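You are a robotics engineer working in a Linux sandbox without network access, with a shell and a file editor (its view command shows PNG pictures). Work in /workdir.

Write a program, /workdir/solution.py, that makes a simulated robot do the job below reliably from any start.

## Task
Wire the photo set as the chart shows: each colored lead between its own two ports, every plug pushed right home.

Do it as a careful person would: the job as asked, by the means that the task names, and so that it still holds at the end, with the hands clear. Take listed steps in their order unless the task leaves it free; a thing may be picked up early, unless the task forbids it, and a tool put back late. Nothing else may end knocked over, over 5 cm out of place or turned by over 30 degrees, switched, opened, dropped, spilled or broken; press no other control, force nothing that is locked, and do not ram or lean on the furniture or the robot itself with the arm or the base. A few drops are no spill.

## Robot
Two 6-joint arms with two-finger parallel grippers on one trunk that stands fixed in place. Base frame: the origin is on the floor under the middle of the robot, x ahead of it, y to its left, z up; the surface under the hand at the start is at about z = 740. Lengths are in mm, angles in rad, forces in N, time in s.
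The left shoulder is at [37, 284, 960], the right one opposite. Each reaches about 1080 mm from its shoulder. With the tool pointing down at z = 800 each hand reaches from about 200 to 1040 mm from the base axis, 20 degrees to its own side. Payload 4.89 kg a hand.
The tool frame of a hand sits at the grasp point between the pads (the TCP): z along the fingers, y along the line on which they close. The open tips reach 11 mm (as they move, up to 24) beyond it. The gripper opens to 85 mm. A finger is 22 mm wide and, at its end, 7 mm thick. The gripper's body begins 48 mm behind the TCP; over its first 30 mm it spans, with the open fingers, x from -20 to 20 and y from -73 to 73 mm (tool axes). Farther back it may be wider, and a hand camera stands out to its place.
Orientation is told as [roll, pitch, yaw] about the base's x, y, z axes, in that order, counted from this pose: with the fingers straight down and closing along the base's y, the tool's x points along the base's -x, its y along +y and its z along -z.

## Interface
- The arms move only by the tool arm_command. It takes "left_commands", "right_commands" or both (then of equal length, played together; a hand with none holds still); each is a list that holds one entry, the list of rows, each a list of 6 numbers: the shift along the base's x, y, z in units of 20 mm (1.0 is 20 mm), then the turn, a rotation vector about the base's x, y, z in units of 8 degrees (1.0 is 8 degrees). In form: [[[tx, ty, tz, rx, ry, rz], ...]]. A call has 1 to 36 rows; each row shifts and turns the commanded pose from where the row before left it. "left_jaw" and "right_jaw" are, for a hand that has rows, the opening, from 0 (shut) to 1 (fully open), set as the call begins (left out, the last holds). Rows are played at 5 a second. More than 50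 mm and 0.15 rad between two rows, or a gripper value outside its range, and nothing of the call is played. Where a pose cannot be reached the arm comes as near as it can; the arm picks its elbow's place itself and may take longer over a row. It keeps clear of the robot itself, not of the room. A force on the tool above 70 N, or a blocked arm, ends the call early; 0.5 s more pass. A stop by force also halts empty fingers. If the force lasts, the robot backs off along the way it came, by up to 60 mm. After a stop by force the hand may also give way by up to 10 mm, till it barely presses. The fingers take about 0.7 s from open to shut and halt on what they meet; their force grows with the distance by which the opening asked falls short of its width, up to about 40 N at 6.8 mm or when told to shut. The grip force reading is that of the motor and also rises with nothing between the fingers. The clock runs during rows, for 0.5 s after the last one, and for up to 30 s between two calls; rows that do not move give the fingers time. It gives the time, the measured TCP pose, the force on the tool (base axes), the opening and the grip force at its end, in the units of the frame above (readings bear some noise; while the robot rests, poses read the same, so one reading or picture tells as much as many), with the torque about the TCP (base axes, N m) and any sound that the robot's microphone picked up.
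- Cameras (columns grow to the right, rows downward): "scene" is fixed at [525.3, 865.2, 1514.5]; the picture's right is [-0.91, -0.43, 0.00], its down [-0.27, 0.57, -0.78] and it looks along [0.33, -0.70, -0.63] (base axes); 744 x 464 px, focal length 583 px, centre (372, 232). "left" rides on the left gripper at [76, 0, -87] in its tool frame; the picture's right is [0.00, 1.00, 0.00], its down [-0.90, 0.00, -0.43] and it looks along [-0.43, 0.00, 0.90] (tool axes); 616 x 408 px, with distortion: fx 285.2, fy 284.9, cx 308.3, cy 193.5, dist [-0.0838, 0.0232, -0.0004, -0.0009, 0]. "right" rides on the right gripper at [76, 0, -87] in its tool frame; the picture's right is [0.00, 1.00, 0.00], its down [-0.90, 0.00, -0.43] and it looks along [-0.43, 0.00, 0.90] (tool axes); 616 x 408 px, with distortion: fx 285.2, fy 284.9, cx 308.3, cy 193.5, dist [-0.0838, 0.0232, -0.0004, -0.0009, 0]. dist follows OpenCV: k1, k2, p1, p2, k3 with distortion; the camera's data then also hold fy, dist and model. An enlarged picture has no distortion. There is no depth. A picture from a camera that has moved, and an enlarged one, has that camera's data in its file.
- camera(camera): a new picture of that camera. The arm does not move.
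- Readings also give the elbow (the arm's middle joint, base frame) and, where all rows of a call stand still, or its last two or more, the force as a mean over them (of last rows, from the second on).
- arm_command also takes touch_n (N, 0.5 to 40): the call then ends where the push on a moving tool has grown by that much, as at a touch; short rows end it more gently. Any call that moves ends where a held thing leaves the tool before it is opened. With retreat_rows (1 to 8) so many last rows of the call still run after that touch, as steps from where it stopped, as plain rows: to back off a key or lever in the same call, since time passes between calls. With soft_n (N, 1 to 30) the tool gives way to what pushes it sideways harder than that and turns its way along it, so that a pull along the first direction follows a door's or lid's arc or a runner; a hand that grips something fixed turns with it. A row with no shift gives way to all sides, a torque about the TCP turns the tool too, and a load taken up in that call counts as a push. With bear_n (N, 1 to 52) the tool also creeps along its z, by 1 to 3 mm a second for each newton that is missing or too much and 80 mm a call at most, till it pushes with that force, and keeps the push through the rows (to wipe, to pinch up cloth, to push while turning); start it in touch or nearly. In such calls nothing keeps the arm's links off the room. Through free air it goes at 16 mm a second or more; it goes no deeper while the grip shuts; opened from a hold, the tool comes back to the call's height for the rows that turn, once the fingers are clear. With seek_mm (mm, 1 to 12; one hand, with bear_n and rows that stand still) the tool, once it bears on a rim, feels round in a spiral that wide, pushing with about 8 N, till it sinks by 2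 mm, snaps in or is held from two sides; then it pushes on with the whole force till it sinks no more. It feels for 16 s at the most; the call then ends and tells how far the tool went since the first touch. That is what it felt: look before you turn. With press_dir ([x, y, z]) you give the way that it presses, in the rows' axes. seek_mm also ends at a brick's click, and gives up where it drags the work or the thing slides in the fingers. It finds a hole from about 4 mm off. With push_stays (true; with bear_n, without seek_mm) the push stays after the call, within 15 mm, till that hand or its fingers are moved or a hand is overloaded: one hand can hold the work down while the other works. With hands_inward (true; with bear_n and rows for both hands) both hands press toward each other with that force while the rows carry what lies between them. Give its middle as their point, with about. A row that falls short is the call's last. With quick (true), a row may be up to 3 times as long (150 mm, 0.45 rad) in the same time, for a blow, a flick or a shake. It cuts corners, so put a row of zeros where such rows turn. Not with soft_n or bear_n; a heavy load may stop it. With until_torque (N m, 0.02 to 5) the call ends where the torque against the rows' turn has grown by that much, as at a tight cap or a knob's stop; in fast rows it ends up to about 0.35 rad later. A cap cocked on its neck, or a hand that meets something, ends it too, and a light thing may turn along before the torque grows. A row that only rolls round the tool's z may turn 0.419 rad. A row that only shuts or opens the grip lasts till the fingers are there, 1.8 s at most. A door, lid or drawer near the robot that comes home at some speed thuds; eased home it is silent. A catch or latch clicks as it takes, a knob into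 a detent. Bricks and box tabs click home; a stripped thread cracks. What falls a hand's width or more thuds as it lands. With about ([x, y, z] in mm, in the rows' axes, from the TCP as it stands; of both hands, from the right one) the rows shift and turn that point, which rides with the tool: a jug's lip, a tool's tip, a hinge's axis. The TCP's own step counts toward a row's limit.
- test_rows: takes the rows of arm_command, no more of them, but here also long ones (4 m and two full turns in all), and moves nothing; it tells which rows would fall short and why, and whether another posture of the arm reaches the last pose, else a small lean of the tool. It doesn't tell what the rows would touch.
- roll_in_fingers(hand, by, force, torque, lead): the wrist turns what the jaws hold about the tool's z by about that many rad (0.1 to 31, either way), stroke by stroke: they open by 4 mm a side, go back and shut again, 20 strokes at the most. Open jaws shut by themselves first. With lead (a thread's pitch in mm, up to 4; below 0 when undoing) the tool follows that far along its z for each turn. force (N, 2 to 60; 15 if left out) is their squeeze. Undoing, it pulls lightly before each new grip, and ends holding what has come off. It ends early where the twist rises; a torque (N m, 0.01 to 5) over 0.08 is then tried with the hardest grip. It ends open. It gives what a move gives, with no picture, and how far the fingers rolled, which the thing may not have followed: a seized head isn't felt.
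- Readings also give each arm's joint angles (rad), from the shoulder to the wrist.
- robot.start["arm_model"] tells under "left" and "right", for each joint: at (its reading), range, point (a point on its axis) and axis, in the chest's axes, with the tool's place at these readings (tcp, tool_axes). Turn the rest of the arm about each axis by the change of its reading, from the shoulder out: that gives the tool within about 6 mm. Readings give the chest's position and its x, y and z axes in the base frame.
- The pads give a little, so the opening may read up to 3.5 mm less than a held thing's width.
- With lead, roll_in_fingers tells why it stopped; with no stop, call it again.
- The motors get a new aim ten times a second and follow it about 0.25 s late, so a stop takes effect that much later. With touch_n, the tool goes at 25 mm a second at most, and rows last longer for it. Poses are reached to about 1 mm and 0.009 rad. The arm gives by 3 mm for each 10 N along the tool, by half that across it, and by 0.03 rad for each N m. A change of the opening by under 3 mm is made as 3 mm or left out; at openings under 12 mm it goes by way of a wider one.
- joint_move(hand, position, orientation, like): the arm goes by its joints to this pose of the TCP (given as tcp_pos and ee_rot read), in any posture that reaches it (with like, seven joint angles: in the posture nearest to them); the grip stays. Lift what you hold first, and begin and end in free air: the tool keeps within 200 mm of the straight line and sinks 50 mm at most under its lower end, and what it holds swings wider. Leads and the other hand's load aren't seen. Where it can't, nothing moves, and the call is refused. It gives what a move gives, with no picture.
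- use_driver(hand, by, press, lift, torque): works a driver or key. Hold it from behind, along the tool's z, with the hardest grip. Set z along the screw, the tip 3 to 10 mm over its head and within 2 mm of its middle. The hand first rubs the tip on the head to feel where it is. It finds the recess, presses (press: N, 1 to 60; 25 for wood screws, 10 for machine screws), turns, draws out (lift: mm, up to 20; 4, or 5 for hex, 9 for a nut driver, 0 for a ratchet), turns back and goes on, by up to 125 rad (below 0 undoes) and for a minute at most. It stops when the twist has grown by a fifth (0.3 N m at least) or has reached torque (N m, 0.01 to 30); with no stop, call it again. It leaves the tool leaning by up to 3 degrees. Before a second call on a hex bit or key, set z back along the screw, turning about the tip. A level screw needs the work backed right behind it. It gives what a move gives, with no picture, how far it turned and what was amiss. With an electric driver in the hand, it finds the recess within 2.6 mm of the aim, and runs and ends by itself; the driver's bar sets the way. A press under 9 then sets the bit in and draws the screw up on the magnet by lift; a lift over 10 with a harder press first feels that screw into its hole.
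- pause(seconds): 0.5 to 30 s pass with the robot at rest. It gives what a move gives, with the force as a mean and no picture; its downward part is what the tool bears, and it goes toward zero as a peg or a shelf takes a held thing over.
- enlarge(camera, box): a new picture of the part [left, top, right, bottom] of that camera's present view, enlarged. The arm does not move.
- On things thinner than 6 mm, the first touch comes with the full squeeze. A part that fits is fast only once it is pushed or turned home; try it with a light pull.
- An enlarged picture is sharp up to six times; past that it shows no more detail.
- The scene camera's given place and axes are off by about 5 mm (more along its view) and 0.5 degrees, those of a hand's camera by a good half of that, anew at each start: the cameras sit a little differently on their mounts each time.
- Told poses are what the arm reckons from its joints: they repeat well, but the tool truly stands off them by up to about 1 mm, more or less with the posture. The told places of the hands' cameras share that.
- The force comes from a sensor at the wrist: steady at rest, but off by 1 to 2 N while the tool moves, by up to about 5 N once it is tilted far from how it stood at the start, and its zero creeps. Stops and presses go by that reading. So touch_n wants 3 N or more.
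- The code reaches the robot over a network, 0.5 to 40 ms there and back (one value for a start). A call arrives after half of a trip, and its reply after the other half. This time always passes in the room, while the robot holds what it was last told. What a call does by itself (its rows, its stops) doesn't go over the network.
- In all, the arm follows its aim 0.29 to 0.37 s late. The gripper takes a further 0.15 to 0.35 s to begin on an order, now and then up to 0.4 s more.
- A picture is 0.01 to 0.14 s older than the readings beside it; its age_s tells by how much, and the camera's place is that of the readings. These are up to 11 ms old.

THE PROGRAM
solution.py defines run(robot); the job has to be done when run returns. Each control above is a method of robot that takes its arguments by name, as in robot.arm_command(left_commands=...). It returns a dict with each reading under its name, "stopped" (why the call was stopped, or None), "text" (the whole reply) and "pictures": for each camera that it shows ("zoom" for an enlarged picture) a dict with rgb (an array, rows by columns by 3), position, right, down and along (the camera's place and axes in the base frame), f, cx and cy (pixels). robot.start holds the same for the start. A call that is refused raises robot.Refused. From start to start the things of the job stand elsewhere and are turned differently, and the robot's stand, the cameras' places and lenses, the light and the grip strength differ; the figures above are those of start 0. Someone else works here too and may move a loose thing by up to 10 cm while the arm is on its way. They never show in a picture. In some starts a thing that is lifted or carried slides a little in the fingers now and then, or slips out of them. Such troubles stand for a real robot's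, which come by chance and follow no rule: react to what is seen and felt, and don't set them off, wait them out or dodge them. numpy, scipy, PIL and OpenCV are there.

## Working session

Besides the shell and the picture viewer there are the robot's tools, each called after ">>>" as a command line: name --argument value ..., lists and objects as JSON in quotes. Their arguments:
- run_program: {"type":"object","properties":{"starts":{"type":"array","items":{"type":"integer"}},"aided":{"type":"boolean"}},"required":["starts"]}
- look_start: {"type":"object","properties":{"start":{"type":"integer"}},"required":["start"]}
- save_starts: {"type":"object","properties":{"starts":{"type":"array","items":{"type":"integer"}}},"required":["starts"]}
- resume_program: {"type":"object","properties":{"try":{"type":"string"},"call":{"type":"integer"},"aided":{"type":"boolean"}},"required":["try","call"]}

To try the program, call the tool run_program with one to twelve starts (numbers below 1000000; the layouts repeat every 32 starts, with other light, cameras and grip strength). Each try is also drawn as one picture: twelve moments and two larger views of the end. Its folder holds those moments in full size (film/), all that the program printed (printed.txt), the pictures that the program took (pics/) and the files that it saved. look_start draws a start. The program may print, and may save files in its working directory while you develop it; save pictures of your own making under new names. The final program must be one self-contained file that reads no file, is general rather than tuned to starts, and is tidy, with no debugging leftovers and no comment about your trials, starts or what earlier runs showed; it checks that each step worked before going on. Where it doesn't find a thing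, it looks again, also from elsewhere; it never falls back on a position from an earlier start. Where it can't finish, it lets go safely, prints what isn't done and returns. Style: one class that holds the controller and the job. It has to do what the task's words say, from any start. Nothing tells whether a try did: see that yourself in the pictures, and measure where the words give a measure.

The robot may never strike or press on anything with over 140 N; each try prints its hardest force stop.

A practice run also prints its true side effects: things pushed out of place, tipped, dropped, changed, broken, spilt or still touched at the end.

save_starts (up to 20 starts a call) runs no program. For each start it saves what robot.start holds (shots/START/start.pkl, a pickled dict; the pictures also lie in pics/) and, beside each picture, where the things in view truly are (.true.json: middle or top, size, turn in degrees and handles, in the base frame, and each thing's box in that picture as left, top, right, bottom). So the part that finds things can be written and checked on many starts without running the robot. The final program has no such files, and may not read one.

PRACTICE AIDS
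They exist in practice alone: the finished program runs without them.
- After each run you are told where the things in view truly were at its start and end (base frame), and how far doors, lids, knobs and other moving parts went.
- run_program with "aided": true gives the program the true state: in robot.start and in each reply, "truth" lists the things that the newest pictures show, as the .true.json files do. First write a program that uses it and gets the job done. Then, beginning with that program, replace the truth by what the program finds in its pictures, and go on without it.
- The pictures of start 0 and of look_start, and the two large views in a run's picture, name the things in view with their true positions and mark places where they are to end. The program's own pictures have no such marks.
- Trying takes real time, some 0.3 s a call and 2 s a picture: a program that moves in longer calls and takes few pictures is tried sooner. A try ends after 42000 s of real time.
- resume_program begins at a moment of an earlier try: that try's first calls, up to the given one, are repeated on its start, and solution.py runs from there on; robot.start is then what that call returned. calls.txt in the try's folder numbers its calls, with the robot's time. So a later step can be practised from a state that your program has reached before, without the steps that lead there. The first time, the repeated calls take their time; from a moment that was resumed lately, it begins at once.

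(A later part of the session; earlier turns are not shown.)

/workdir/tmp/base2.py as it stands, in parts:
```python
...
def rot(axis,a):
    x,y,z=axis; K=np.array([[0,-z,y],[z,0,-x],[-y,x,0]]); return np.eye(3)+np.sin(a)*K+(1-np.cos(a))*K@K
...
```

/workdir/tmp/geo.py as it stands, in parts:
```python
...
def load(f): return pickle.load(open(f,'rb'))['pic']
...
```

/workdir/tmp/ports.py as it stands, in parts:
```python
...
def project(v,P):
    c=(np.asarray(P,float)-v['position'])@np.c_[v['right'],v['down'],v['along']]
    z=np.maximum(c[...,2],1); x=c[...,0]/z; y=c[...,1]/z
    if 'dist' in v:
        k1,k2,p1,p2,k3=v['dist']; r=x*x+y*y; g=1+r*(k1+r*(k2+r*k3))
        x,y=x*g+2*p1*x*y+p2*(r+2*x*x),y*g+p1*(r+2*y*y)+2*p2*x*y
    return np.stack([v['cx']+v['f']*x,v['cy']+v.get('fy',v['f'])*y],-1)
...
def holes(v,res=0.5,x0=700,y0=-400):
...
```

```bash
cd /workdir/tmp; cat > ba.py <<'E'
from ports import *
PAT=np.array([[0,72],[0,24],[0,-24],[0,-72],[126,200],[108,40],[124,-114],[126,-248]],float)
def match(H):
    best=(0,None)
    for i in range(len(H)):
        for j in range(len(H)):
            for a in range(8):
                for b in range(a):
                    d=H[j,:2]-H[i,:2]; e=PAT[b]-PAT[a]
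                    if abs(np.hypot(*d)/np.hypot(*e)-1)>0.05: continue
                    ang=np.arctan2(e[0]*d[1]-e[1]*d[0],d@e)
                    if abs(ang)>0.6: continue
                    R=rot(Z,ang)[:2,:2]*np.hypot(*d)/np.hypot(*e); P=(PAT-PAT[a])@R.T+H[i,:2]
                    D=np.linalg.norm(P[:,None]-H[None,:,:2],axis=2); k=D.argmin(1); ok=D.min(1)<4
                    sc=ok.sum()-D.min(1)[ok].sum()/40
                    if sc>best[0]: best=(sc,{m:H[k[m],:2] for m in range(8) if ok[m]})
    return best[1] if best[0]>3.5 else {}
def corrected(v,c):
    A=np.c_[v['right'],v['down'],v['along']]; w=dict(v); w['position']=v['position']+A@c[:3]
    w['right'],w['down'],w['along']=(A@Rot.from_rotvec(c[3:]).as_matrix()).T
    return w
def solve(d,idx=(0,1,2,3,4,5,6),zs=1.5):
    obs=[]
    for hi,h in enumerate(['left','right']):
        for i in idx:
            v=pickle.load(open(f'{d}/{h}{i}.pkl','rb'))['pic']
            m=match(holes(v))
            if m: obs.append((hi,v,list(m),project(v,np.c_[list(m.values()),np.full(len(m),774)]),m))
    P0=np.array([np.r_[np.median([o[4][k] for o in obs if k in o[4]],0),774] for k in range(8)])
    def res(x):
        P=x[12:].reshape(8,3)
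        r=[((project(corrected(v,x[6*h:6*h+6]),P[k])-uv)/0.5).ravel() for h,v,k,uv,_ in obs]
        return np.r_[np.concatenate(r),x[:12]/np.tile([3,3,3,.006,.006,.006],2),(P[:,2]-P[:,2].mean())/0.3,(P[:,2].mean()-774)/zs]
    s=least_squares(res,np.r_[np.zeros(12),P0.ravel()],loss='soft_l1',x_scale=np.r_[np.tile([1,1,1,.003,.003,.003],2),np.ones(24)])
    return s.x[:12].reshape(2,6),s.x[12:].reshape(8,3),np.sqrt(np.mean(s.fun[:-21]**2))*0.5,[len(o[2]) for o in obs]
if __name__=='__main__':
    al=[];C={}
    for d in sorted(glob.glob('../runs/008_*')):
        c,P,rms,n=solve(d); C[d]=(c,P)
        c2,P2,*_=solve(d,(0,1,2,4))
        print(d[-7:],(c*[1,1,1,1e3,1e3,1e3]).round(1).ravel(),'rms %.2f'%rms,sum(n),P[:4].mean(0),(P2-P).mean(0))
        al.append(P-P[:4].mean(0))
    print(np.mean(al,0).T,np.std(al,0).T,sep='\n'); pickle.dump(C,open('cal.pkl','wb'))
E
time python3 ba.py
```

```text
_start0 [ 0.1 -0.4 -0.1  5.5 -8.   2.7 -0.4  3.2  5.4  4.5 -1.1  6.8] rms 0.33 80 [788.61 -20.83 775.84] [-0.17  0.07  0.99]
_start1 [ 1.  -4.   4.1 -2.7  5.4 -4.5  0.5  1.5 -0.   0.5 -1.3  0.9] rms 0.27 83 [789.02  29.69 774.15] [ 0.16  0.02 -0.4 ]
start12 [-1.3 -3.7 -2.7 -1.2 -6.  -3.3  1.9 -0.1 -1.2 -2.7 -1.4  1.5] rms 0.26 77 [787.69  80.04 774.01] [-0.25 -0.1   0.36]
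start17 [-1.6 -0.2  2.6 -0.7 -9.   0.8 -0.3  1.  -0.7 -2.2  0.2  3.9] rms 0.24 89 [787.14  29.72 773.78] [ 0.04  0.07 -0.82]
start19 [-1.   0.4 -6.6  2.3  0.9 -0.4  2.  -0.5 -3.5  1.  -1.3  0.8] rms 0.21 86 [788.14  28.54 774.35] [-0.02  0.01  0.33]
start24 [ 2.  -0.2 -9.6  2.3 -4.1 -0.4  0.   1.8 -0.8  2.2  4.   0.3] rms 0.28 74 [788.27 128.56 775.62] [-0.2   0.45  0.65]
start25 [-1.1  1.5  2.7  0.2 -3.7  5.  -0.6  0.3  1.7  0.  -0.3 -2.1] rms 0.29 82 [788.94  78.83 775.58] [-0.09  0.02  0.25]
start29 [-1.5 -1.5  4.9  1.5 -1.  -1.  -0.2  0.  -8.1  3.   2.6 -0.8] rms 0.39 89 [789.21  30.81 775.59] [ 0.1  -0.14  0.13]
_start3 [ 1.7 -0.   0.5  4.7 -0.9  1.9  1.6  2.8 -3.4  6.8 -0.4 -3. ] rms 0.22 86 [787.31  30.21 775.04] [-0.18 -0.03 -0.21]
start30 [ 0.8  0.9  2.4  6.3 -5.3 -2.5 -2.   2.6 -2.4  5.1 -1.8 -1.9] rms 0.36 92 [787.44  29.58 775.95] [-0.09  0.06 -0.13]
_start6 [-0.3  0.8  0.2 -3.   1.9  3.2 -1.6  4.1 -0.5  4.3  3.7 -0.1] rms 0.28 84 [788.66  29.88 775.19] [ 0.   -0.03  0.07]
_start7 [ 2.1 -1.5  4.5  4.   3.9  3.1  2.1 -0.6 -0.2  3.4 -2.4  6.5] rms 0.31 79 [788.93  29.35 775.13] [0.07 0.05 1.38]
[[   0.07    0.01   -0.04   -0.04  127.07  108.98  124.85  126.79]
 [  72.     24.    -24.    -72.    199.96   39.93 -115.04 -249.97]
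 [  -0.      0.01   -0.01    0.      0.06    0.     -0.      0.05]]
[[0.13 0.03 0.04 0.11 0.4  0.18 0.33 0.57]
 [0.12 0.03 0.04 0.11 0.34 0.21 0.27 0.4 ]
 [0.02 0.01 0.01 0.01 0.07 0.05 0.05 0.05]]
scipy/ndimage/_measurements.py:1550: RuntimeWarning: invalid value encountered in scalar divide
  results = [sum_labels(input * grids[dir].astype(float), labels, index) / normalizer

real	0m52.836s
user	0m49.118s
sys	0m5.003s
```

```bash
cd /workdir/tmp; cat > ov.py <<'E'
from ba import *
C=pickle.load(open('cal.pkl','rb'))
BOX=[(-38,26,-97,97,775),(99,241,174,226,775),(81,175,14,66,775),(97,185,-144,-86,775),(99,241,-276,-224,775),
 (-18,6,-120,120,747),(178,262,180,220,875),(178,262,-270,-230,875),(165,305,-30,110,790),(195,285,-35,85,880)]
def draw(v,o,s=1.5):
    im=cv2.resize(v['rgb'][:,:,::-1],None,fx=s,fy=s)
    for x0,x1,y0,y1,z in BOX:
        c=np.array([[x0,y0],[x1,y0],[x1,y1],[x0,y1],[x0,y0]])+o
        for zz in (z,):
            pts=np.concatenate([np.linspace(np.r_[c[i],zz],np.r_[c[i+1],zz],8) for i in range(4)])
            cv2.polylines(im,[(project(v,pts)*s*16).astype(int)],False,(0,255,0),1,cv2.LINE_AA,4)
    return im
d='../runs/008_start0'; c,P=C[d]; o=P[:4,:2].mean(0)
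ims=[]
for f,h in(('left0',0),('right1',1)):
    ims.append(draw(corrected(pickle.load(open(f'{d}/{f}.pkl','rb'))['pic'],c[h]),o))
sc=pickle.load(open('../shots/0/start.pkl','rb'))['pictures']['scene']
im=draw(sc,o,2.4)[100:712,400:1324]
sc=pickle.load(open('../shots/7/start.pkl','rb'))['pictures']['scene']
im2=draw(sc,[788.9,29.4],2.4)[250:862,800:1724]
cv2.imwrite('v.png',np.vstack([np.hstack(ims),np.hstack([im,im2])]))
import json
for s in range(32):
    for cam in ('scene','left','right'):
        for t in json.load(open(f'../shots/{s}/pics/000_{cam}.true.json'))['things']:
            if 'plug' not in t['name'] and 'lead' not in t['name']: print(s,t)
E
python3 ov.py
```

```text
4 {'name': 'sample mug', 'centre': [1033.0, 52.0, 830.0], 'size': [117.0, 78.0, 95.0], 'yaw': -70.0, 'tilt': 0, 'foot_top_z': [782.0, 877.0], 'handles': [[1051.0, 4.0, 836.0]], 'box': [316, 175, 349, 224]}
4 {'name': 'sample mug', 'centre': [1033.0, 52.0, 830.0], 'size': [117.0, 78.0, 95.0], 'yaw': -70.0, 'tilt': 0, 'foot_top_z': [782.0, 877.0], 'handles': [[1051.0, 4.0, 836.0]], 'box': [177, 317, 235, 400]}
4 {'name': 'sample mug', 'centre': [1033.0, 52.0, 830.0], 'size': [117.0, 78.0, 95.0], 'yaw': -70.0, 'tilt': 0, 'foot_top_z': [782.0, 877.0], 'handles': [[1051.0, 4.0, 836.0]], 'box': [489, 398, 499, 412]}
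15 {'name': 'sample mug', 'centre': [1033.0, 52.0, 830.0], 'size': [117.0, 78.0, 95.0], 'yaw': -70.0, 'tilt': 0, 'foot_top_z': [782.0, 877.0], 'handles': [[1051.0, 4.0, 836.0]], 'box': [357, 171, 397, 203]}
15 {'name': 'sample mug', 'centre': [1033.0, 52.0, 830.0], 'size': [117.0, 78.0, 95.0], 'yaw': -70.0, 'tilt': 0, 'foot_top_z': [782.0, 877.0], 'handles': [[1051.0, 4.0, 836.0]], 'box': [159, 330, 192, 393]}
15 {'name': 'sample mug', 'centre': [1033.0, 52.0, 830.0], 'size': [117.0, 78.0, 95.0], 'yaw': -70.0, 'tilt': 0, 'foot_top_z': [782.0, 877.0], 'handles': [[1051.0, 4.0, 836.0]]}
25 {'name': 'sample mug', 'centre': [1033.0, 102.0, 830.0], 'size': [117.0, 78.0, 95.0], 'yaw': -70.0, 'tilt': 0, 'foot_top_z': [782.0, 877.0], 'handles': [[1051.0, 54.0, 836.0]], 'box': [331, 168, 357, 206]}
25 {'name': 'sample mug', 'centre': [1033.0, 102.0, 830.0], 'size': [117.0, 78.0, 95.0], 'yaw': -70.0, 'tilt': 0, 'foot_top_z': [782.0, 877.0], 'handles': [[1051.0, 54.0, 836.0]], 'box': [170, 328, 223, 415]}
25 {'name': 'sample mug', 'centre': [1033.0, 102.0, 830.0], 'size': [117.0, 78.0, 95.0], 'yaw': -70.0, 'tilt': 0, 'foot_top_z': [782.0, 877.0], 'handles': [[1051.0, 54.0, 836.0]], 'box': [438, 354, 513, 403]}
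```

View /workdir/tmp/v.png

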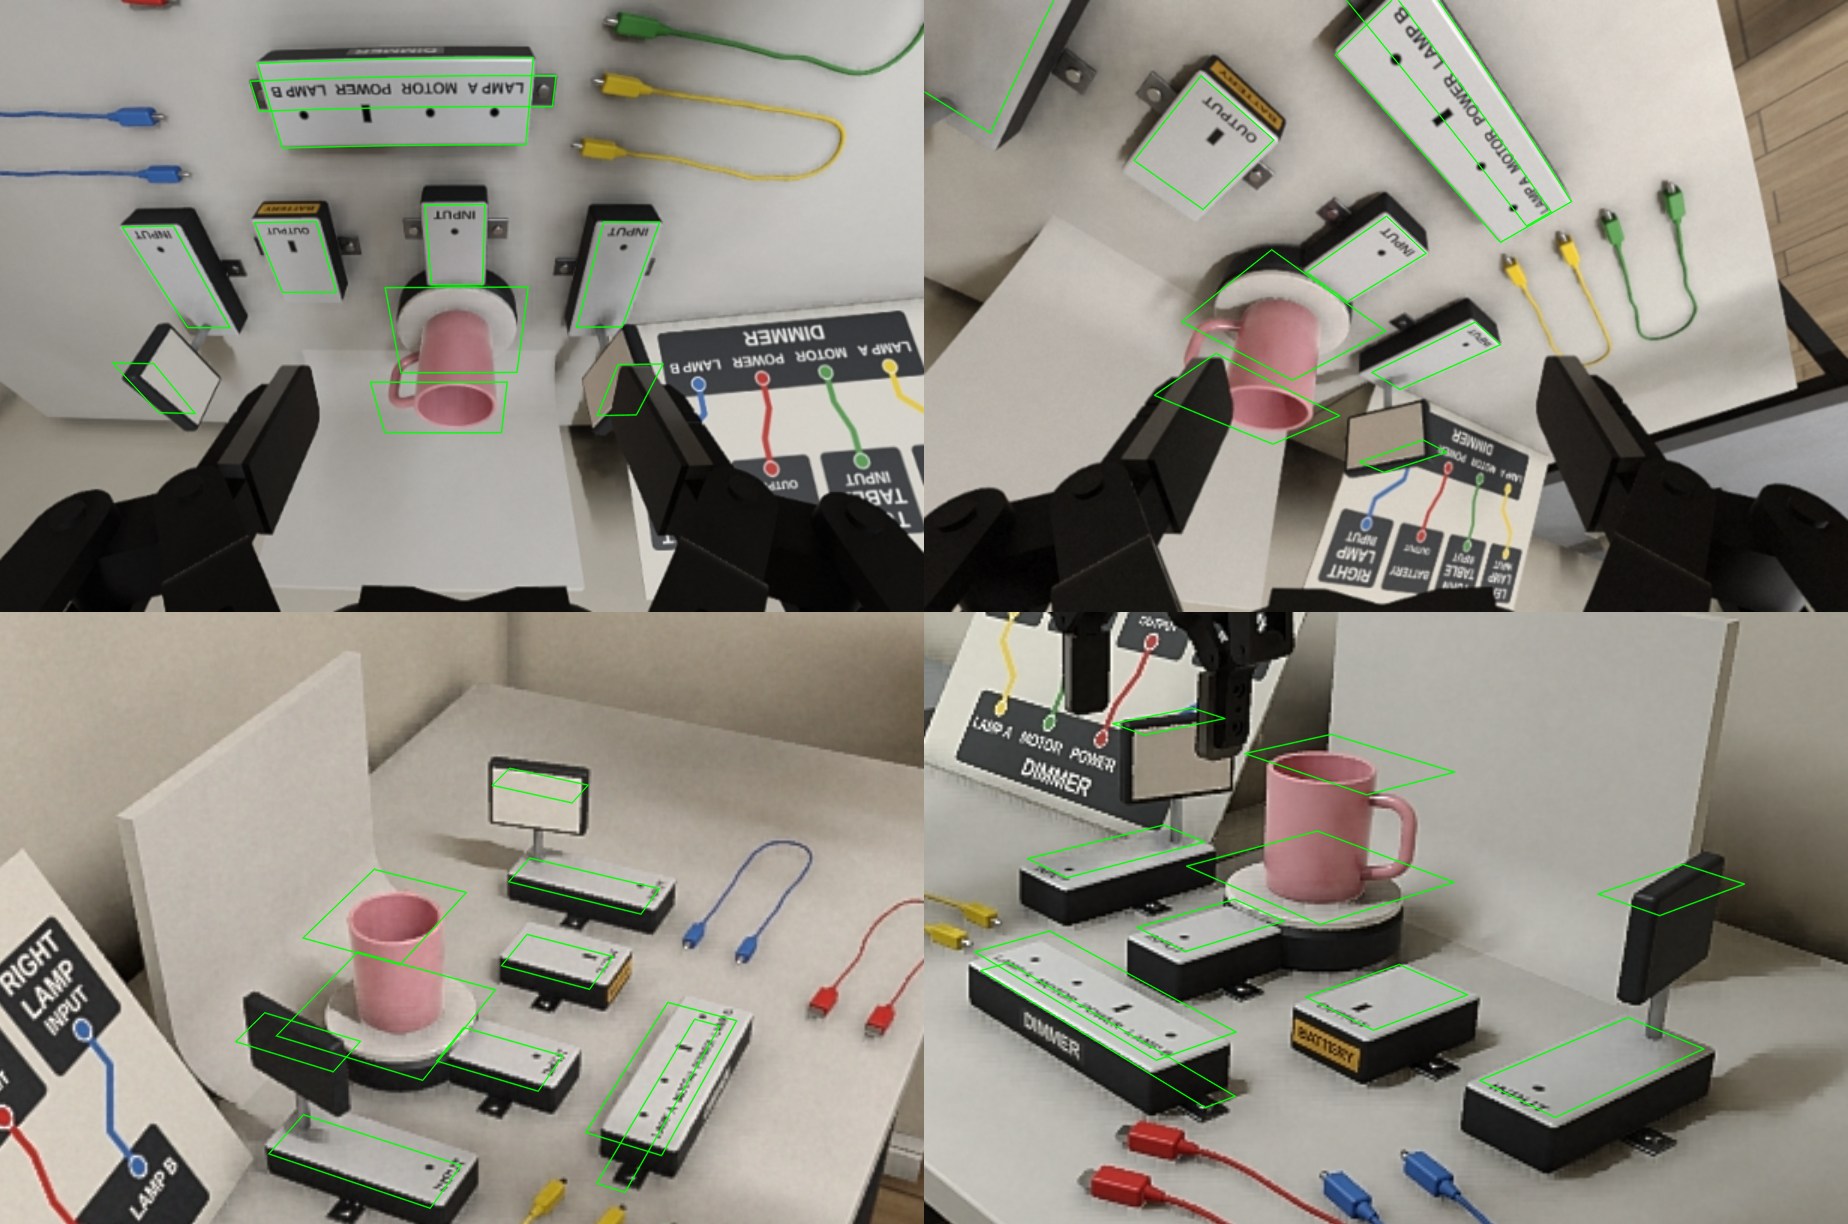

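```bash
cd /workdir/tmp; cat > col.py <<'E'
from ba import *
import json
def balanced(rgb):
    f=rgb.astype('f'); s=f[::3,::3].reshape(-1,3); mx=s.max(1); sat=1-s.min(1)/(mx+1)
    k=(sat<0.33)&(mx>np.percentile(mx,50))
    w=np.median(s[k],0); return f/w, w
S={}
for s in range(32):
    st=pickle.load(open(f'../shots/{s}/start.pkl','rb'))
    for cam in('left','right'):
        v=st['pictures'][cam]; f,w=balanced(v['rgb']); hsv=cv2.cvtColor(f,cv2.COLOR_RGB2HSV)
        S.setdefault('white',[]).append(w)
        for t in json.load(open(f'../shots/{s}/pics/000_{cam}.true.json'))['things']:
            if 'plug' in t['name'] and 'box' in t:
                l,tp,r,b=t['box']; 
                if tp>230 or l<20 or r>600: continue
                p=hsv[max(tp,0):b,l:r].reshape(-1,3); k=p[:,1]*np.minimum(p[:,2],0.5); p=p[k>=np.percentile(k,80)]
                p[:,0]=(p[:,0]+40)%360-40
                S.setdefault(t['name'],[]).append(np.median(p,0))
for k,v in S.items(): print(k,len(v),np.percentile(v,[0,5,50,95,100],axis=0).T.round(2).tolist())
for d in ['../runs/008_start19','../runs/008_start7','../runs/008_start25']:
    v=pickle.load(open(d+'/left0.pkl','rb'))['pic']; f,w=balanced(v['rgb']); hsv=cv2.cvtColor(f,cv2.COLOR_RGB2HSV)
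    C=pickle.load(open('cal.pkl','rb')); o=C[d][1][:4].mean(0); v=corrected(v,C[d][0][0])
    for nm,P in(('label',[92,-95,-16]),('mug',[203,40,50])):
        u=project(v,o+P).astype(int); print(nm,hsv[u[1],u[0]-2:u[0]+3].round(2).tolist())
E
python3 col.py | sed 's/0000[0-9]*//g;s/9999[0-9]*/9/g'
```

```text
white 64 [[138.0, 147.35, 175.0, 195.85, 213.0], [132.0, 144.0, 166.0, 188.55, 205.0], [123.0, 131.3, 153.0, 179.85, 191.0]]
green plug 85 [[97.55, 109.56, 112.32, 115.65, 117.54], [0.42, 0.46, 0.52, 0.57, 0.63], [0.52, 0.57, 0.71, 0.89, 1.0]]
red plug 80 [[0.71, 1.31, 2.53, 3.16, 3.34], [0.63, 0.69, 0.75, 0.79, 0.8], [0.89, 0.93, 1.04, 1.14, 1.18]]
yellow plug 33 [[49.54, 50.48, 51.31, 51.86, 51.97], [0.72, 0.74, 0.78, 0.82, 0.83], [0.84, 0.9, 1.05, 1.29, 1.34]]
blue plug 29 [[215.95, 216.6, 218.13, 220.27, 221.04], [0.5, 0.62, 0.65, 0.67, 0.68], [0.76, 0.78, 0.93, 1.0, 1.08]]
label [[35.45, 0.75, 0.49], [33.229, 1.0, 0.33], [35.61, 0.959, 0.33], [34.2, 0.79, 0.37], [2.329, 1.0, 0.159]]
mug [[355.3900146484375, 0.31, 0.959], [355.3900146484375, 0.31, 0.959], [354.5799865722656, 0.319, 0.949], [355.4700012207031, 0.31, 0.949], [351.0899963378906, 0.31, 0.97]]
label [[35.630001068115234, 0.89, 0.419], [35.08000183105469, 0.98, 0.349], [34.729, 0.829, 0.389], [36.459, 1.0, 0.349], [36.7400016784668, 0.97, 0.409]]
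mug [[350.7300109863281, 0.28, 0.959], [348.3500061035156, 0.28, 0.98], [349.8900146484375, 0.289, 0.959], [348.57000732421875, 0.289, 0.98], [348.989990234375, 0.3, 0.99]]
label [[37.849998474121094, 0.86, 0.46], [37.159, 0.949, 0.409], [36.7, 0.91, 0.419], [37.61, 1.0, 0.4], [37.689998626708984, 0.92, 0.479]]
mug [[355.30999755859375, 0.349, 0.85], [356.5400085449219, 0.349, 0.85], [354.760009765625, 0.34, 0.86], [355.95001220703125, 0.33, 0.87], [355.8599853515625, 0.33, 0.87]]
```

```bash
mkdir -p /workdir/src; cd /workdir/src; cat > 00_head.py <<'E'
"""Wire the photo set: each coloured lead between the two ports that the chart gives it.

The ports face up and the plugs lie flat, so a plug is taken with the hand slanted, turned
upright, measured in the fingers by both hand cameras and then felt into its port.
Lengths are in mm, angles in rad, forces in N.
"""
from types import SimpleNamespace

import cv2
import numpy as np
from scipy import ndimage
from scipy.optimize import least_squares
from scipy.spatial.transform import Rotation

HANDS = ("left", "right")
SIDE = {"left": 1, "right": -1}
OTHER = {"left": "right", "right": "left"}
UP = np.array([0.0, 0.0, 1.0])
TABLE_Z = 740.0
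BOX_HEIGHT = 34.5

# The set's own frame: origin amid the dimmer's ports, x toward the backdrop, y to the left.
PORTS = {
    "dimmer LAMP A": (0, 72), "dimmer MOTOR": (0, 24),
    "dimmer POWER": (0, -24), "dimmer LAMP B": (0, -72),
    "left lamp": (127, 200), "turntable": (109, 40),
    "battery": (125, -115), "right lamp": (127, -250),
}
WIRING = {
    "red": ("dimmer POWER", "battery"),
    "blue": ("dimmer LAMP B", "right lamp"),
    "yellow": ("dimmer LAMP A", "left lamp"),
    "green": ("dimmer MOTOR", "turntable"),
}
# What stands on the table, as x from, x to, y from, y to, height.
FURNITURE = np.array([
    (-38, 27, -97, 97, 35), (-19, 7, -121, 121, 7),            # dimmer and its lugs
    (95, 256, 170, 230, 35), (163, 187, 146, 254, 7),          # left lamp
    (95, 256, -280, -220, 35), (163, 187, -304, -196, 7),      # right lamp
    (188, 282, 175, 225, 150), (188, 282, -275, -225, 150),    # lamp heads
    (78, 180, 12, 68, 35), (112, 138, -13, 93, 7),             # turntable's motor
    (170, 310, -28, 108, 45), (195, 290, -40, 85, 142),        # turntable and mug
    (92, 198, -148, -82, 35), (132, 158, -172, -58, 7),        # battery
    (315, 470, -190, 230, 260), (255, 480, 225, 660, 290),     # backdrop and chart
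], float)
TABLE_FRONT = -165.0

# Hue (degrees), its tolerance and the saturation of each lead, against a grey table.
COLOURS = {"red": (2, 13, 0.75), "yellow": (51, 8, 0.78), "green": (112, 30, 0.52), "blue": (218, 13, 0.65)}
PLUG_WIDTH = {"red": 18.0, "yellow": 13.0, "green": 13.0, "blue": 13.0}
PLUG_THICKNESS, PLUG_BODY, PLUG_PIN, PLUG_SLEEVE = 13.0, 30.0, 9.5, 10.0
CORD_REACH = 350.0

TOOL_DOWN = np.diag([-1.0, 1.0, -1.0])
CAMERA_AT = np.array([76.0, 0.0, -87.0])
CAMERA_TILT = np.arctan2(0.43, 0.90)
FINGER_HEEL = np.array([-11.0, 0.0, 24.0])
FULL_OPENING = 85.0


class Setback(Exception):
    """A step did not work; the job looks again and tries anew."""


def unit(v):
    return np.asarray(v, float) / np.linalg.norm(v)


def turn(rotvec):
    return Rotation.from_rotvec(rotvec).as_matrix()


def turn_between(a, b):
    """The rotation vector that takes the axes a to the axes b."""
    return Rotation.from_matrix(b @ np.swapaxes(a, -1, -2)).as_rotvec()


def axes_along(ahead, top):
    """Axes with x along ahead and z as near to top as can be."""
    ahead = unit(ahead)
    side = unit(np.cross(top, ahead))
    return np.column_stack([ahead, side, np.cross(ahead, side)])


def heading(angle):
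    return np.array([np.cos(angle), np.sin(angle), 0.0])


def corners(low, high):
    return np.array([(x, y, z) for x in (low[0], high[0]) for y in (low[1], high[1])
                     for z in (low[2], high[2])], float)


E
cat > 30_see.py <<'E'
    # ------------------------------------------------------------------ pictures

    def make_view(self, camera, picture):
        """A picture with its camera's data and with where the grippers stood."""
        view = SimpleNamespace(
            camera=camera, rgb=picture["rgb"], told_at=np.array(picture["position"], float),
            told_axes=np.column_stack([picture["right"], picture["down"], picture["along"]]),
            matrix=np.array([[picture["f"], 0, picture["cx"] - 0.5],
                             [0, picture.get("fy", picture["f"]), picture["cy"] - 0.5], [0, 0, 1]]),
            dist=np.array(picture.get("dist", np.zeros(5)), float), masks=None,
            grippers=[(*self.pose(hand), self.opening(hand)) for hand in HANDS])
        self.place_view(view, self.mount[camera])
        return view

    @staticmethod
    def place_view(view, mount):
        view.at = view.told_at + view.told_axes @ mount[:3]
        view.axes = view.told_axes @ turn(mount[3:])

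    def take(self, camera):
        self.call("camera", camera=camera)
        view = self.make_view(camera, self.state["pictures"][camera])
        pixels = view.rgb[::3, ::3].reshape(-1, 3).astype(float)
        bright = pixels.max(axis=1)
        grey = (pixels.min(axis=1) > 0.67 * bright) & (bright >= np.median(bright))
        if grey.mean() > 0.05:
            self.white[camera] = np.median(pixels[grey], axis=0)
        view.white = self.white[camera]
        return view

    def take_enlarged(self, camera, point, radius):
        """An enlarged picture of what lies within radius of the point, or None if out of view."""
        wide = self.wide_view(camera)
        middle = self.project(wide, point)
        half = max(35.0, radius * wide.matrix[0, 0] / np.linalg.norm(point - wide.at)) * np.array([1.5, 1.0])
        size = np.array(wide.rgb.shape[1::-1])
        if np.any(middle < 0) or np.any(middle > size):
            return None
        half = np.minimum(half, size / 2)
        middle = np.clip(middle, half, size - half)
        self.call("enlarge", camera=camera, box=[int(v) for v in (*(middle - half), *(middle + half))])
        view = self.make_view(camera, self.state["pictures"]["zoom"])
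        view.white = self.white[camera]
        return view

    def wide_view(self, hand):
        """The geometry of a hand's camera as it stands now, without a new picture."""
        picture = dict(self.robot.start["pictures"][hand])
        tcp, axes = self.pose(hand)
        sin, cos = np.sin(CAMERA_TILT), np.cos(CAMERA_TILT)
        picture.update(position=tcp + axes @ CAMERA_AT, right=axes[:, 1],
                       down=axes @ (-cos, 0, -sin), along=axes @ (-sin, 0, cos))
        return self.make_view(hand, picture)

    @staticmethod
    def project(view, points):
        local = (np.asarray(points, float) - view.at) @ view.axes
        depth = np.maximum(local[..., 2], 1.0)
        x, y = (np.clip(local[..., i] / depth, -2, 2) for i in (0, 1))
        k1, k2, p1, p2, k3 = view.dist
        r = x * x + y * y
        gain = 1 + r * (k1 + r * (k2 + r * k3))
        bent = np.stack([x * gain + 2 * p1 * x * y + p2 * (r + 2 * x * x),
                         y * gain + p1 * (r + 2 * y * y) + 2 * p2 * x * y], axis=-1)
        return bent * view.matrix.diagonal()[:2] + view.matrix[:2, 2]

    @staticmethod
    def rays(view, pixels):
        flat = cv2.undistortPoints(np.reshape(pixels, (-1, 1, 2)).astype(float), view.matrix, view.dist)[:, 0]
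        return np.column_stack([flat, np.ones(len(flat))]) @ view.axes.T

    def sample(self, view, image, points, outside=0.0):
        """The image's values where the points (rows by columns by 3) show in the view."""
        pixels = self.project(view, points).astype(np.float32)
        return cv2.remap(image, pixels[..., 0], pixels[..., 1], cv2.INTER_LINEAR, borderValue=outside)

    def masks(self, view):
        """How much each pixel is of each lead's colour, and which pixels a gripper may hide."""
        if view.masks is None:
            rgb = cv2.GaussianBlur(view.rgb.astype(np.float32), (0, 0), 0.6) / view.white.astype(np.float32)
            hue, saturation, value = cv2.split(cv2.cvtColor(rgb, cv2.COLOR_RGB2HSV))
            coloured = np.clip(saturation * value / 0.04 - 1, 0, 1)
            view.masks = {}
            for colour, (middle, width, full) in COLOURS.items():
                near = np.clip((width - np.abs((hue - middle + 180) % 360 - 180)) / 3 + 0.5, 0, 1)
                view.masks[colour] = near * coloured * np.clip((saturation / full - 0.3) / 0.45, 0, 1)
            hidden = np.zeros(hue.shape, np.uint8)
            for tcp, axes, opening in view.grippers:
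                for block in self.gripper_blocks(opening):
                    points = tcp + block @ axes.T
                    if np.all((points - view.at) @ view.axes[:, 2] > 5):
                        cv2.fillConvexPoly(hidden, cv2.convexHull(self.project(view, points).astype(np.int32)), 1)
            view.hidden = hidden.astype(np.float32)
        return view.masks

    @staticmethod
    def gripper_blocks(opening):
        """The gripper as convex blocks in the tool's frame, a little oversize."""
        half = opening / 2
        tip = 25.5 - 13 * (opening / FULL_OPENING) ** 2.3
        blocks = [corners((-22, -48, -105), (22, 48, -46))]
        for side in ((1, 1, 1), (1, -1, 1)):
            knuckle = corners((-16, half, tip - 50), (16, half + 36, tip - 38))
            blocks.append(corners((-12.5, half, tip - 40), (12.5, half + 9, tip)) * side)
            blocks.append(np.vstack([corners((-9, half + 7, tip - 20), (9, half + 14, tip - 6)), knuckle]) * side)
            blocks.append(np.vstack([knuckle, corners((-21, 5, -85), (21, 72, -60))]) * side)
        return blocks

    # ------------------------------------------------------------------ finding the ports

    def find_holes(self, view):
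        """Solid dark spots in a bright surround, as points at the height of the boxes' tops."""
        step, start = 0.5, np.array([600.0, -480.0])
        x, y = np.meshgrid(np.arange(900) * step + start[0], np.arange(2000) * step + start[1], indexing="ij")
        top = np.stack([x, y, np.full_like(x, TABLE_Z + BOX_HEIGHT)], axis=-1)
        grey = self.sample(view, view.rgb.max(axis=2).astype(np.float32), top)
        around = cv2.morphologyEx(grey, cv2.MORPH_CLOSE, np.ones((25, 25), np.uint8))
        count, labels, stats, _ = cv2.connectedComponentsWithStats(
            ((grey < 0.6 * around) & (around > 50)).astype(np.uint8))
        holes = []
        for label in range(1, count):
            left, first, width, height, area = stats[label]
            if not 15 < area * step ** 2 < 130 or max(width, height) * step > 19 or min(left, first) < 6:
                continue
            window = np.s_[first - 6:first + height + 6, left - 6:left + width + 6]
            spot = (labels[window] == label).astype(np.uint8)
            near = cv2.dilate(spot, np.ones((7, 7), np.uint8)) > 0
            ring = grey[window][(cv2.dilate(spot, np.ones((13, 13), np.uint8)) > 0) & ~near]
            white = np.median(ring)
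            weight = np.clip(0.85 - grey[window] / max(white, 1), 0, 0.45) * near
            solid = area > 0.9 * cv2.contourArea(cv2.convexHull(np.argwhere(spot)))
            if solid and np.percentile(ring, 5) > 0.8 * white and weight.any():
                holes.append(start + step * (np.array(ndimage.center_of_mass(weight)) + (first - 6, left - 6)))
        return np.reshape(holes, (-1, 2))

    def match_ports(self, view):
        """Which port each hole of the view is, by their pattern: port number -> point."""
        holes = self.find_holes(view) @ (1, 1j)
        pattern = np.array(list(PORTS.values())) @ (1, 1j)
        best_score, best = 4.5, {}
        for i, j in np.argwhere(~np.eye(len(holes), dtype=bool)):
            for a, b in zip(*np.triu_indices(len(pattern), 1)):
                factor = (holes[j] - holes[i]) / (pattern[b] - pattern[a])
                if abs(abs(factor) - 1) > 0.05 or abs(np.angle(factor)) > 0.8:
                    continue
                gaps = np.abs(((pattern - pattern[a]) * factor + holes[i])[:, None] - holes)
                hit = np.flatnonzero(gaps.min(axis=1) < 4)
                score = len(hit) - gaps.min(axis=1)[hit].sum() / 40
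                if score > best_score:
                    best_score, best = score, {k: holes[gaps[k].argmin()] for k in hit}
        return {k: np.array([c.real, c.imag, TABLE_Z + BOX_HEIGHT]) for k, c in best.items()}

    def calibrate(self, sightings):
        """Fit the set's place, each port and both cameras' mounts to all sightings at once."""
        pattern = np.array([(x, y, 0.0) for x, y in PORTS.values()])
        seen = [(view, list(found), self.project(view, list(found.values()))) for view, found in sightings]
        guess = np.median([p - pattern[k] for _, found in sightings for k, p in found.items()], axis=0)
        spread = np.r_[np.tile([2, 2, 4, 0.005, 0.005, 0.005], 2), np.tile([0.4, 0.4, 0.1], 8), 200, 200, 0.6, 0.3]
        start = np.r_[np.zeros(36), guess, 0]

        def places(x):
            return x[36:39] + (pattern + x[12:36].reshape(8, 3)) @ turn(UP * x[39]).T

        def misses(x):
            parts = [(x - start) / spread]
            for view, numbers, pixels in seen:
                self.place_view(view, x[:12].reshape(2, 6)[HANDS.index(view.camera)])
                parts.append((self.project(view, places(x)[numbers]) - pixels).ravel() / 0.5)
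            return np.concatenate(parts)

        x = least_squares(misses, start, loss="soft_l1", f_scale=2.0, x_scale=np.minimum(spread, 2)).x
        self.mount = dict(zip(HANDS, x[:12].reshape(2, 6)))
        self.ports = dict(zip(PORTS, places(x)))
        self.origin, self.set_axes = x[36:39] - UP * BOX_HEIGHT, turn(UP * x[39])
        return np.median(np.abs(misses(x)[40:])) * 0.5

    # ------------------------------------------------------------------ finding the plugs

    def patch(self, view, colour, centre, radius):
        """The view resampled on a square through the centre that faces the camera."""
        axes = axes_along(centre - view.at, -view.axes[:, 1])
        distance = np.linalg.norm(centre - view.at)
        ticks = np.arange(-radius, radius + 0.1, 0.8)
        grid = np.stack(np.meshgrid(ticks, ticks), axis=-1)
        points = centre + grid @ axes[:, 1:].T
        masks = self.masks(view)
        own = self.sample(view, masks[colour], points)
        covered = sum(self.sample(view, mask, points) for name, mask in masks.items() if name != colour)
        covered = covered + self.sample(view, view.hidden, points, outside=1.0)
        known = ((covered < 0.25) | (own > 0.7)) & (np.linalg.norm(grid, axis=-1) <= radius)
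        return SimpleNamespace(at=view.at, axes=axes, distance=distance, grid=grid[known], own=own[known],
                               blur=max(0.45, 0.55 * distance / view.matrix[0, 0]))

    @staticmethod
    def outline_distance(patch, colour, centre, axes):
        """Signed distance of the patch's points from the outline of a plug's body and sleeve."""
        rounding = 1.8
        half = np.array([PLUG_BODY, PLUG_WIDTH[colour], PLUG_THICKNESS]) / 2
        model = np.vstack([corners(rounding - half, half - rounding),
                           (-half[0], 0, 0), (-half[0] - PLUG_SLEEVE - 4, 0, 0)])
        local = (centre + model @ axes.T - patch.at) @ patch.axes
        scale = patch.distance / local[:, 0]
        flat = local[:, 1:] * scale[:, None]
        hull = flat[cv2.convexHull(flat[:8].astype(np.float32), returnPoints=False)[:, 0]]
        edges = np.roll(hull, -1, axis=0) - hull
        normals = edges[:, ::-1] * (1, -1) / (np.linalg.norm(edges, axis=1, keepdims=True) + 1e-9)
        between = normals + np.roll(normals, 1, axis=0)
        normals = np.vstack([normals, between / (np.linalg.norm(between, axis=1, keepdims=True) + 1e-9)])
        body = (patch.grid @ normals.T - (hull @ normals.T).max(axis=0)).max(axis=1) - rounding * scale[:8].mean()
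        run = flat[9] - flat[8]
        share = np.clip((patch.grid - flat[8]) @ run / (run @ run + 1e-6), 0, 1)
        sleeve = np.linalg.norm(patch.grid - flat[8] - share[:, None] * run, axis=1) - (4.0 - 2.1 * share) * scale[8]
        return np.minimum(body, sleeve)

    def fit_plug(self, views, colour, centre, axes, spread=(8, 8, 8, 0.5, 0.5, 0.5), blurs=(2.0, 0.0)):
        """Move a plug's model till its outline fits all views.

        The plug's x points to its pin, its y along its width. The spread, in the plug's axes,
        says how far the first guess may be off.
        """
        patches = [self.patch(view, colour, centre - 3 * axes[:, 0], 30) for view in views]
        patches = [patch for patch in patches if (patch.own > 0.5).sum() > 60]
        if not patches:
            return None
        spread = np.array(spread, float)

        def moved(x):
            return centre + axes @ x[:3], axes @ turn(x[3:])

        def misses(x, least_blur):
            parts = [x / spread]
            for patch in patches:
                blur = max(patch.blur, least_blur)
                inside = 0.5 - 0.5 * np.tanh(self.outline_distance(patch, colour, *moved(x)) / (1.5 * blur))
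                parts.append((inside - patch.own) * 0.7 / np.sqrt(patch.blur))
            return np.concatenate(parts)

        x = np.zeros(6)
        for least_blur in blurs:
            x = least_squares(misses, x, args=(least_blur,), method="lm", max_nfev=90, ftol=1e-4,
                              x_scale=(1, 1, 1, 0.1, 0.1, 0.1)).x
        filled, stray = [], []
        for patch in patches:
            distance = self.outline_distance(patch, colour, *moved(x))
            filled.append(patch.own[distance < -0.7].sum() / max(60, (distance < -0.7).sum()))
            stray.append(patch.own[(distance > 1.5) & (distance < 4)].sum() / max(60, (patch.own > 0.5).sum()))
        plug = SimpleNamespace(colour=colour, views=len(patches), fit=min(filled) - np.mean(stray),
                               cost=np.sum(misses(x, 0.0) ** 2))
        plug.centre, plug.axes = moved(x)
        return plug

    def thickness(self, view, colour):
        """For each pixel of the colour, how many pixels it is from the colour's edge."""
        mask = cv2.morphologyEx((self.masks(view)[colour] > 0.4).astype(np.uint8), cv2.MORPH_CLOSE, np.ones((2, 2)))
        return cv2.distanceTransform(mask, cv2.DIST_L2, 5)

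    def plug_guesses(self, views, colour):
        """Places where at least two views show something of the colour as thick as a plug."""
        depths = [self.thickness(view, colour) for view in views]
        heights = self.origin[2] + np.arange(5, 90, 2.0)
        guesses = []
        for view, depth in zip(views, depths):
            rows, columns = np.nonzero((depth >= 2) & (depth == ndimage.maximum_filter(depth, 5)))
            if not len(rows):
                continue
            rays = self.rays(view, np.column_stack([columns, rows]))
            points = view.at + rays[:, None] * ((heights - view.at[2]) / np.minimum(rays[:, 2:], -0.05))[..., None]
            votes, doubts = 0, 0
            for other, other_depth in zip(views, depths):
                scale = ((points - other.at) @ other.axes[:, 2]) / other.matrix[0, 0]
                inside = self.sample(other, other_depth, points) * scale
                visible = self.sample(other, other.hidden, points, outside=1.0) < 0.5
                votes = votes + np.where(inside > 3.8, np.minimum(inside, 6.5), 0)
                doubts = doubts + (visible & (inside < 1))
            score = np.where(votes > 7.5, votes - 4 * doubts - 0.02 * (heights - heights[0]), 0)
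            guesses += [(row.max(), line[row.argmax()]) for row, line in zip(score, points) if row.max() > 4]
        kept = []
        for _, point in sorted(guesses, key=lambda guess: -guess[0]):
            if self.on_table(point, -60) and all(np.linalg.norm(point - other) > 14 for other in kept):
                kept.append(point)
        return kept

    def find_plugs(self, views, colour):
        """The loose plugs of a colour that the views show."""
        taken = [self.ports[port] + UP * PLUG_BODY / 2 for port in WIRING[colour] if port in self.wired]
        plugs = []
        for guess in self.plug_guesses(views, colour)[:8]:
            if any(np.linalg.norm(guess - centre) < 17 for centre in taken + [plug.centre for plug in plugs]):
                continue
            patches = [self.patch(view, colour, guess, 34) for view in views]
            starts = [(guess + shift * axes[:, 0], axes)
                      for axes in (axes_along(heading(angle), UP) for angle in np.arange(12) * np.pi / 6)
                      for shift in (-6, 0, 6)]
            gains = [sum((patch.own - 0.4) @ (self.outline_distance(patch, colour, *start) < 0) for patch in patches)
                     for start in starts]
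            centre, axes = starts[np.argmax(gains)]
            fits = [self.fit_plug(views, colour, centre, axes)]
            if fits[0] is None:
                continue
            fits.append(self.fit_plug(views, colour, fits[0].centre, fits[0].axes @ turn(UP * np.pi)))
            if PLUG_WIDTH[colour] > PLUG_THICKNESS:
                fits += [self.fit_plug(views, colour, fit.centre, fit.axes @ turn((np.pi / 2, 0, 0)))
                         for fit in fits if fit]
            plug = max((fit for fit in fits if fit), key=lambda fit: fit.fit)
            apart = all(np.linalg.norm(plug.centre - centre) > 11 for centre in taken + [p.centre for p in plugs])
            if plug.fit > 0.6 and plug.views >= 2 and apart:
                plugs.append(plug)
        return sorted(plugs, key=lambda plug: -plug.fit)[:2 - len(taken)]

    def in_set(self, points):
        return (np.asarray(points) - self.origin) @ self.set_axes

    def on_table(self, point, margin):
        """Whether the point is over the table in front of chart and backdrop."""
        x, y, _ = self.in_set(point)
        return TABLE_FRONT + margin < x < (250 if y > 200 else 330) and abs(y) < 600

E
cat > ../tmp/tp.py <<'E'
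import sys,glob,pickle,time,json
src=open('../src/00_head.py').read()+'''class J:
    def pose(s,h): return np.array(s.state[h+'_tcp_pos']),Rotation.from_euler('xyz',s.state[h+'_ee_rot']).as_matrix()@TOOL_DOWN
    def opening(s,h): return s.state[h+'_grip_width']
    def call(s,*a,**k): pass
'''+open('../src/30_see.py').read()
exec(src); np.set_printoptions(precision=1,suppress=True,linewidth=170)
def view(j,f,h):
    d=pickle.load(open(f,'rb')); j.state=dict(d['state'],pictures={h:d['pic']}); return j.take(h)
for d in sorted(glob.glob('../runs/008_*')):
    j=J(); j.mount={h:np.zeros(6) for h in HANDS}; j.white={}; j.wired=set(); t0=time.time()
    S=[(v,j.match_ports(v)) for v in (view(j,f'{d}/{h}{i}.pkl',h) for h in HANDS for i in (0,1,2,4))]
    e=j.calibrate([s for s in S if s[1]]); t1=time.time()
    n=d.split('start')[1]; T={tuple(t['centre']):t for c in ('scene','left','right') for t in json.load(open(f'../shots/{n}/pics/000_{c}.true.json'))['things'] if 'plug' in t['name']}
    out=[]
    for h,cols in(('left',('yellow','green')),('right',('red','blue'))):
        V=[view(j,f'{d}/{h}{i}.pkl',h) for i in (4,5,6)]
        for c in cols:
            for p in j.find_plugs(V,c):
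                m=p.centre+p.axes[:,0]*4.75; t=min(T.values(),key=lambda t:np.linalg.norm(m-t['centre']))
                dy=(np.degrees(np.arctan2(p.axes[1,0],p.axes[0,0]))-90-t['yaw']+180)%360-180
                out.append(np.r_[(m-t['centre'])@axes_along(p.axes[:,0],UP),dy,np.degrees(np.arcsin(p.axes[2,0])),np.degrees(np.arcsin(p.axes[2,1])),p.fit*100])
    o=np.array(out)
    print(n,[len(s[1]) for s in S],'%.2f'%e,j.origin,len(o),'mean',o.mean(0),'max',np.abs(o[:,:6]).max(0),o[:,6].min().round(),'t %.1f %.1f'%(t1-t0,time.time()-t1))
E
cd ../tmp; python3 tp.py
```

```text
0 [8, 8, 6, 7, 8, 7, 6, 8] 0.19 [788.4 -20.8 741.4] 8 mean [  1.6   0.1   2.  -22.3   5.2   8.2  91.6] max [ 16.5   2.2   5.  179.4  14.3  72.1] 81.0 t 1.6 9.3
1 [8, 7, 8, 7, 8, 7, 7, 7] 0.15 [789.2  29.6 739.7] 8 mean [-0.6  0.6 -0.2  0.3 -0.2 -4.5 91.8] max [ 1.2  2.4  1.5  2.5  2.8 33.5] 79.0 t 1.4 6.6
12 [8, 6, 7, 8, 8, 6, 0, 6] 0.12 [787.6  79.9 740.3] 8 mean [-1.2 -0.8  0.6  0.5 -0.4  9.1 91.9] max [ 2.   2.1  1.9  2.8  4.9 61.3] 88.0 t 1.5 6.3
17 [8, 8, 8, 7, 8, 8, 7, 7] 0.15 [787.3  29.8 739.2] 8 mean [-1.  -0.4 -0.6  0.5  0.9 -4.8 93.3] max [ 2.1  1.4  3.6  1.6  5.4 16. ] 86.0 t 1.5 5.9
19 [8, 8, 8, 7, 8, 7, 7, 7] 0.14 [788.   28.6 740.2] 8 mean [-0.3 -0.5  0.3  2.1  2.8  3.3 94.7] max [ 1.7  1.5  3.8 12.6  5.1 73.9] 87.0 t 1.5 9.2
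24 [8, 0, 7, 8, 8, 7, 0, 5] 0.11 [787.7 129.7 740.3] 8 mean [-0.6  0.2  0.4 -0.4  5.  -7.8 89.4] max [ 2.   0.9  4.9  1.5 17.  52.5] 86.0 t 1.4 9.4
25 [8, 6, 7, 8, 8, 8, 0, 6] 0.15 [788.9  78.7 740.5] 8 mean [-1.4  0.6  3.   0.1  1.3  1.4 91.2] max [ 4.3  2.1  6.1  1.9  7.6 73.2] 88.0 t 1.7 10.4
29 [8, 8, 8, 7, 8, 8, 7, 7] 0.24 [789.1  30.8 740.7] 8 mean [-0.9  0.3  2.  -0.8  0.5 -4.5 95.1] max [ 2.7  1.8  4.7  3.2  5.3 24.8] 90.0 t 1.7 9.2
3 [8, 7, 8, 7, 8, 8, 7, 7] 0.16 [787.1  30.2 740.2] 8 mean [-0.7 -0.5  0.9  0.5  0.2 -1.7 95.7] max [ 2.3  1.8  2.   2.6  5.5 54.3] 95.0 t 1.9 7.5
30 [8, 8, 8, 7, 8, 8, 7, 7] 0.30 [787.3  29.7 740.8] 8 mean [-0.5 -0.4  2.2 -0.4  7.  -1.3 94.4] max [ 2.   0.8  5.6  2.3 22.1 12.9] 92.0 t 1.3 7.5
6 [8, 8, 8, 7, 8, 8, 7, 7] 0.18 [788.6  29.8 740.4] 8 mean [-1.3  0.3  1.3  0.7  0.4  6.7 89.1] max [ 1.9  1.3  3.   3.9  9.8 77.9] 63.0 t 1.4 7.6
7 [8, 8, 8, 7, 8, 7, 7, 7] 0.22 [789.   29.4 741.3] 8 mean [-1.2  0.2  1.8 -0.3  0.2 -3.8 92. ] max [ 2.1  2.   3.   2.8  5.9 17.4] 87.0 t 1.3 8.1
```

```bash
cd /workdir/tmp; cat > t2.py <<'E'
from ba import *
import warnings; warnings.simplefilter('ignore')
for d in ['../runs/008_start'+n for n in ('0','19','29','30','12')]:
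    obs=[]
    for hi,h in enumerate(['left','right']):
        for i in range(7):
            v=pickle.load(open(f'{d}/{h}{i}.pkl','rb'))['pic']
            m=match(holes(v))
            if m: obs.append((hi,v,list(m),project(v,np.c_[list(m.values()),np.full(len(m),774)]),m))
    P0=np.array([np.r_[np.median([o[4][k] for o in obs if k in o[4]],0),774] for k in range(8)])
    out=[]
    for lens in (1e-5,1):
        def cor(v,x,h):
            w=corrected(v,x[6*h:6*h+6]); l=x[36+4*h:40+4*h]*lens; w['f']=v['f']*(1+l[0]*.01); w['fy']=v['fy']*(1+l[0]*.01); w['dist']=v['dist']+[l[1]*.01,0,0,0,0]; w['cx']=v['cx']+l[2]; w['cy']=v['cy']+l[3]; return w
        def res(x):
            P=x[12:36].reshape(8,3)
            r=[((project(cor(v,x,h),P[k])-uv)/0.3).ravel() for h,v,k,uv,_ in obs]
            return np.r_[np.concatenate(r),x[:12]/np.tile([3,3,3,.006,.006,.006],2),(P[:,2]-P[:,2].mean())/0.3,(P[:,2].mean()-774.5)/3,x[36:]/2]
        s=least_squares(res,np.r_[np.zeros(12),P0.ravel(),np.zeros(8)],loss='soft_l1',x_scale=np.r_[np.tile([1,1,1,.003,.003,.003],2),np.ones(32)])
        print(d[-7:],'rms %.2f'%(np.sqrt(np.mean(s.fun[:-29]**2))*.3),'z %.1f'%s.x[14:36:3].mean(),s.x[36:]*lens,s.x[[2,8]])
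    print('  age',np.array([o[1]['age_s'] for o in obs]))
    print('  per view mean res',np.array([np.linalg.norm((project(cor(v,s.x,h),s.x[12:36].reshape(8,3)[k])-uv).mean(0)) for h,v,k,uv,_ in obs]))
E
python3 t2.py
```

```text
_start0 rms 0.33 z 776.0 [-0.  0.  0.  0. -0. -0.  0.  0.] [-0.14  5.39]
_start0 rms 0.31 z 776.2 [-0.58  0.21  0.6   0.77 -0.26 -0.24  0.12  0.39] [1.03 6.35]
  age [0.05 0.03 0.04 0.04 0.03 0.04 0.02 0.05 0.02 0.05 0.04]
  per view mean res [0.19 0.37 0.65 0.29 0.16 0.17 0.15 0.6  0.74 0.1  0.22]
start19 rms 0.21 z 774.4 [ 0. -0.  0. -0. -0.  0. -0.  0.] [-6.67 -3.62]
start19 rms 0.18 z 774.5 [-0.15 -0.2   0.09 -0.8  -0.41 -0.08 -1.07  0.88] [-5.53 -2.57]
  age [0.04 0.03 0.03 0.01 0.04 0.01 0.04 0.03 0.04 0.02 0.01 0.03]
  per view mean res [0.31 0.37 0.16 0.16 0.21 0.15 0.16 0.25 0.24 0.06 0.02 0.17]
start29 rms 0.39 z 775.7 [-0.  0.  0.  0. -0. -0.  0. -0.] [ 4.82 -8.13]
start29 rms 0.35 z 775.8 [-0.34  0.14  0.53  0.99 -0.54 -0.8  -1.07 -0.71] [ 5.32 -4.96]
  age [0.04 0.02 0.04 0.02 0.03 0.03 0.05 0.06 0.04 0.03 0.03 0.03]
  per view mean res [0.15 0.74 0.49 0.17 0.03 0.03 0.13 0.41 0.95 0.28 0.24 0.12]
start30 rms 0.37 z 776.2 [-0. -0. -0.  0. -0.  0. -0.  0.] [ 2.24 -2.56]
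start30 rms 0.34 z 776.3 [-0.15 -0.46  0.2   0.55 -0.25 -0.17 -0.92  2.39] [ 3.45 -2.39]
  age [0.05 0.02 0.03 0.05 0.02 0.04 0.04 0.05 0.05 0.05 0.03 0.04]
  per view mean res [0.36 0.62 0.57 0.26 0.4  0.18 0.41 0.74 0.42 0.06 0.07 0.09]
start12 rms 0.26 z 774.0 [-0. -0. -0. -0.  0. -0.  0. -0.] [-2.67 -1.19]
start12 rms 0.22 z 774.4 [-0.78 -0.07 -0.73 -2.14  0.05 -0.04  1.18 -0.06] [-0.11 -1.42]
  age [0.12 0.12 0.12 0.12 0.11 0.12 0.1  0.1  0.11 0.12 0.1  0.1 ]
  per view mean res [0.49 0.08 0.32 0.15 0.44 0.1  0.34 0.23 0.09 0.35 0.12 0.03]
```

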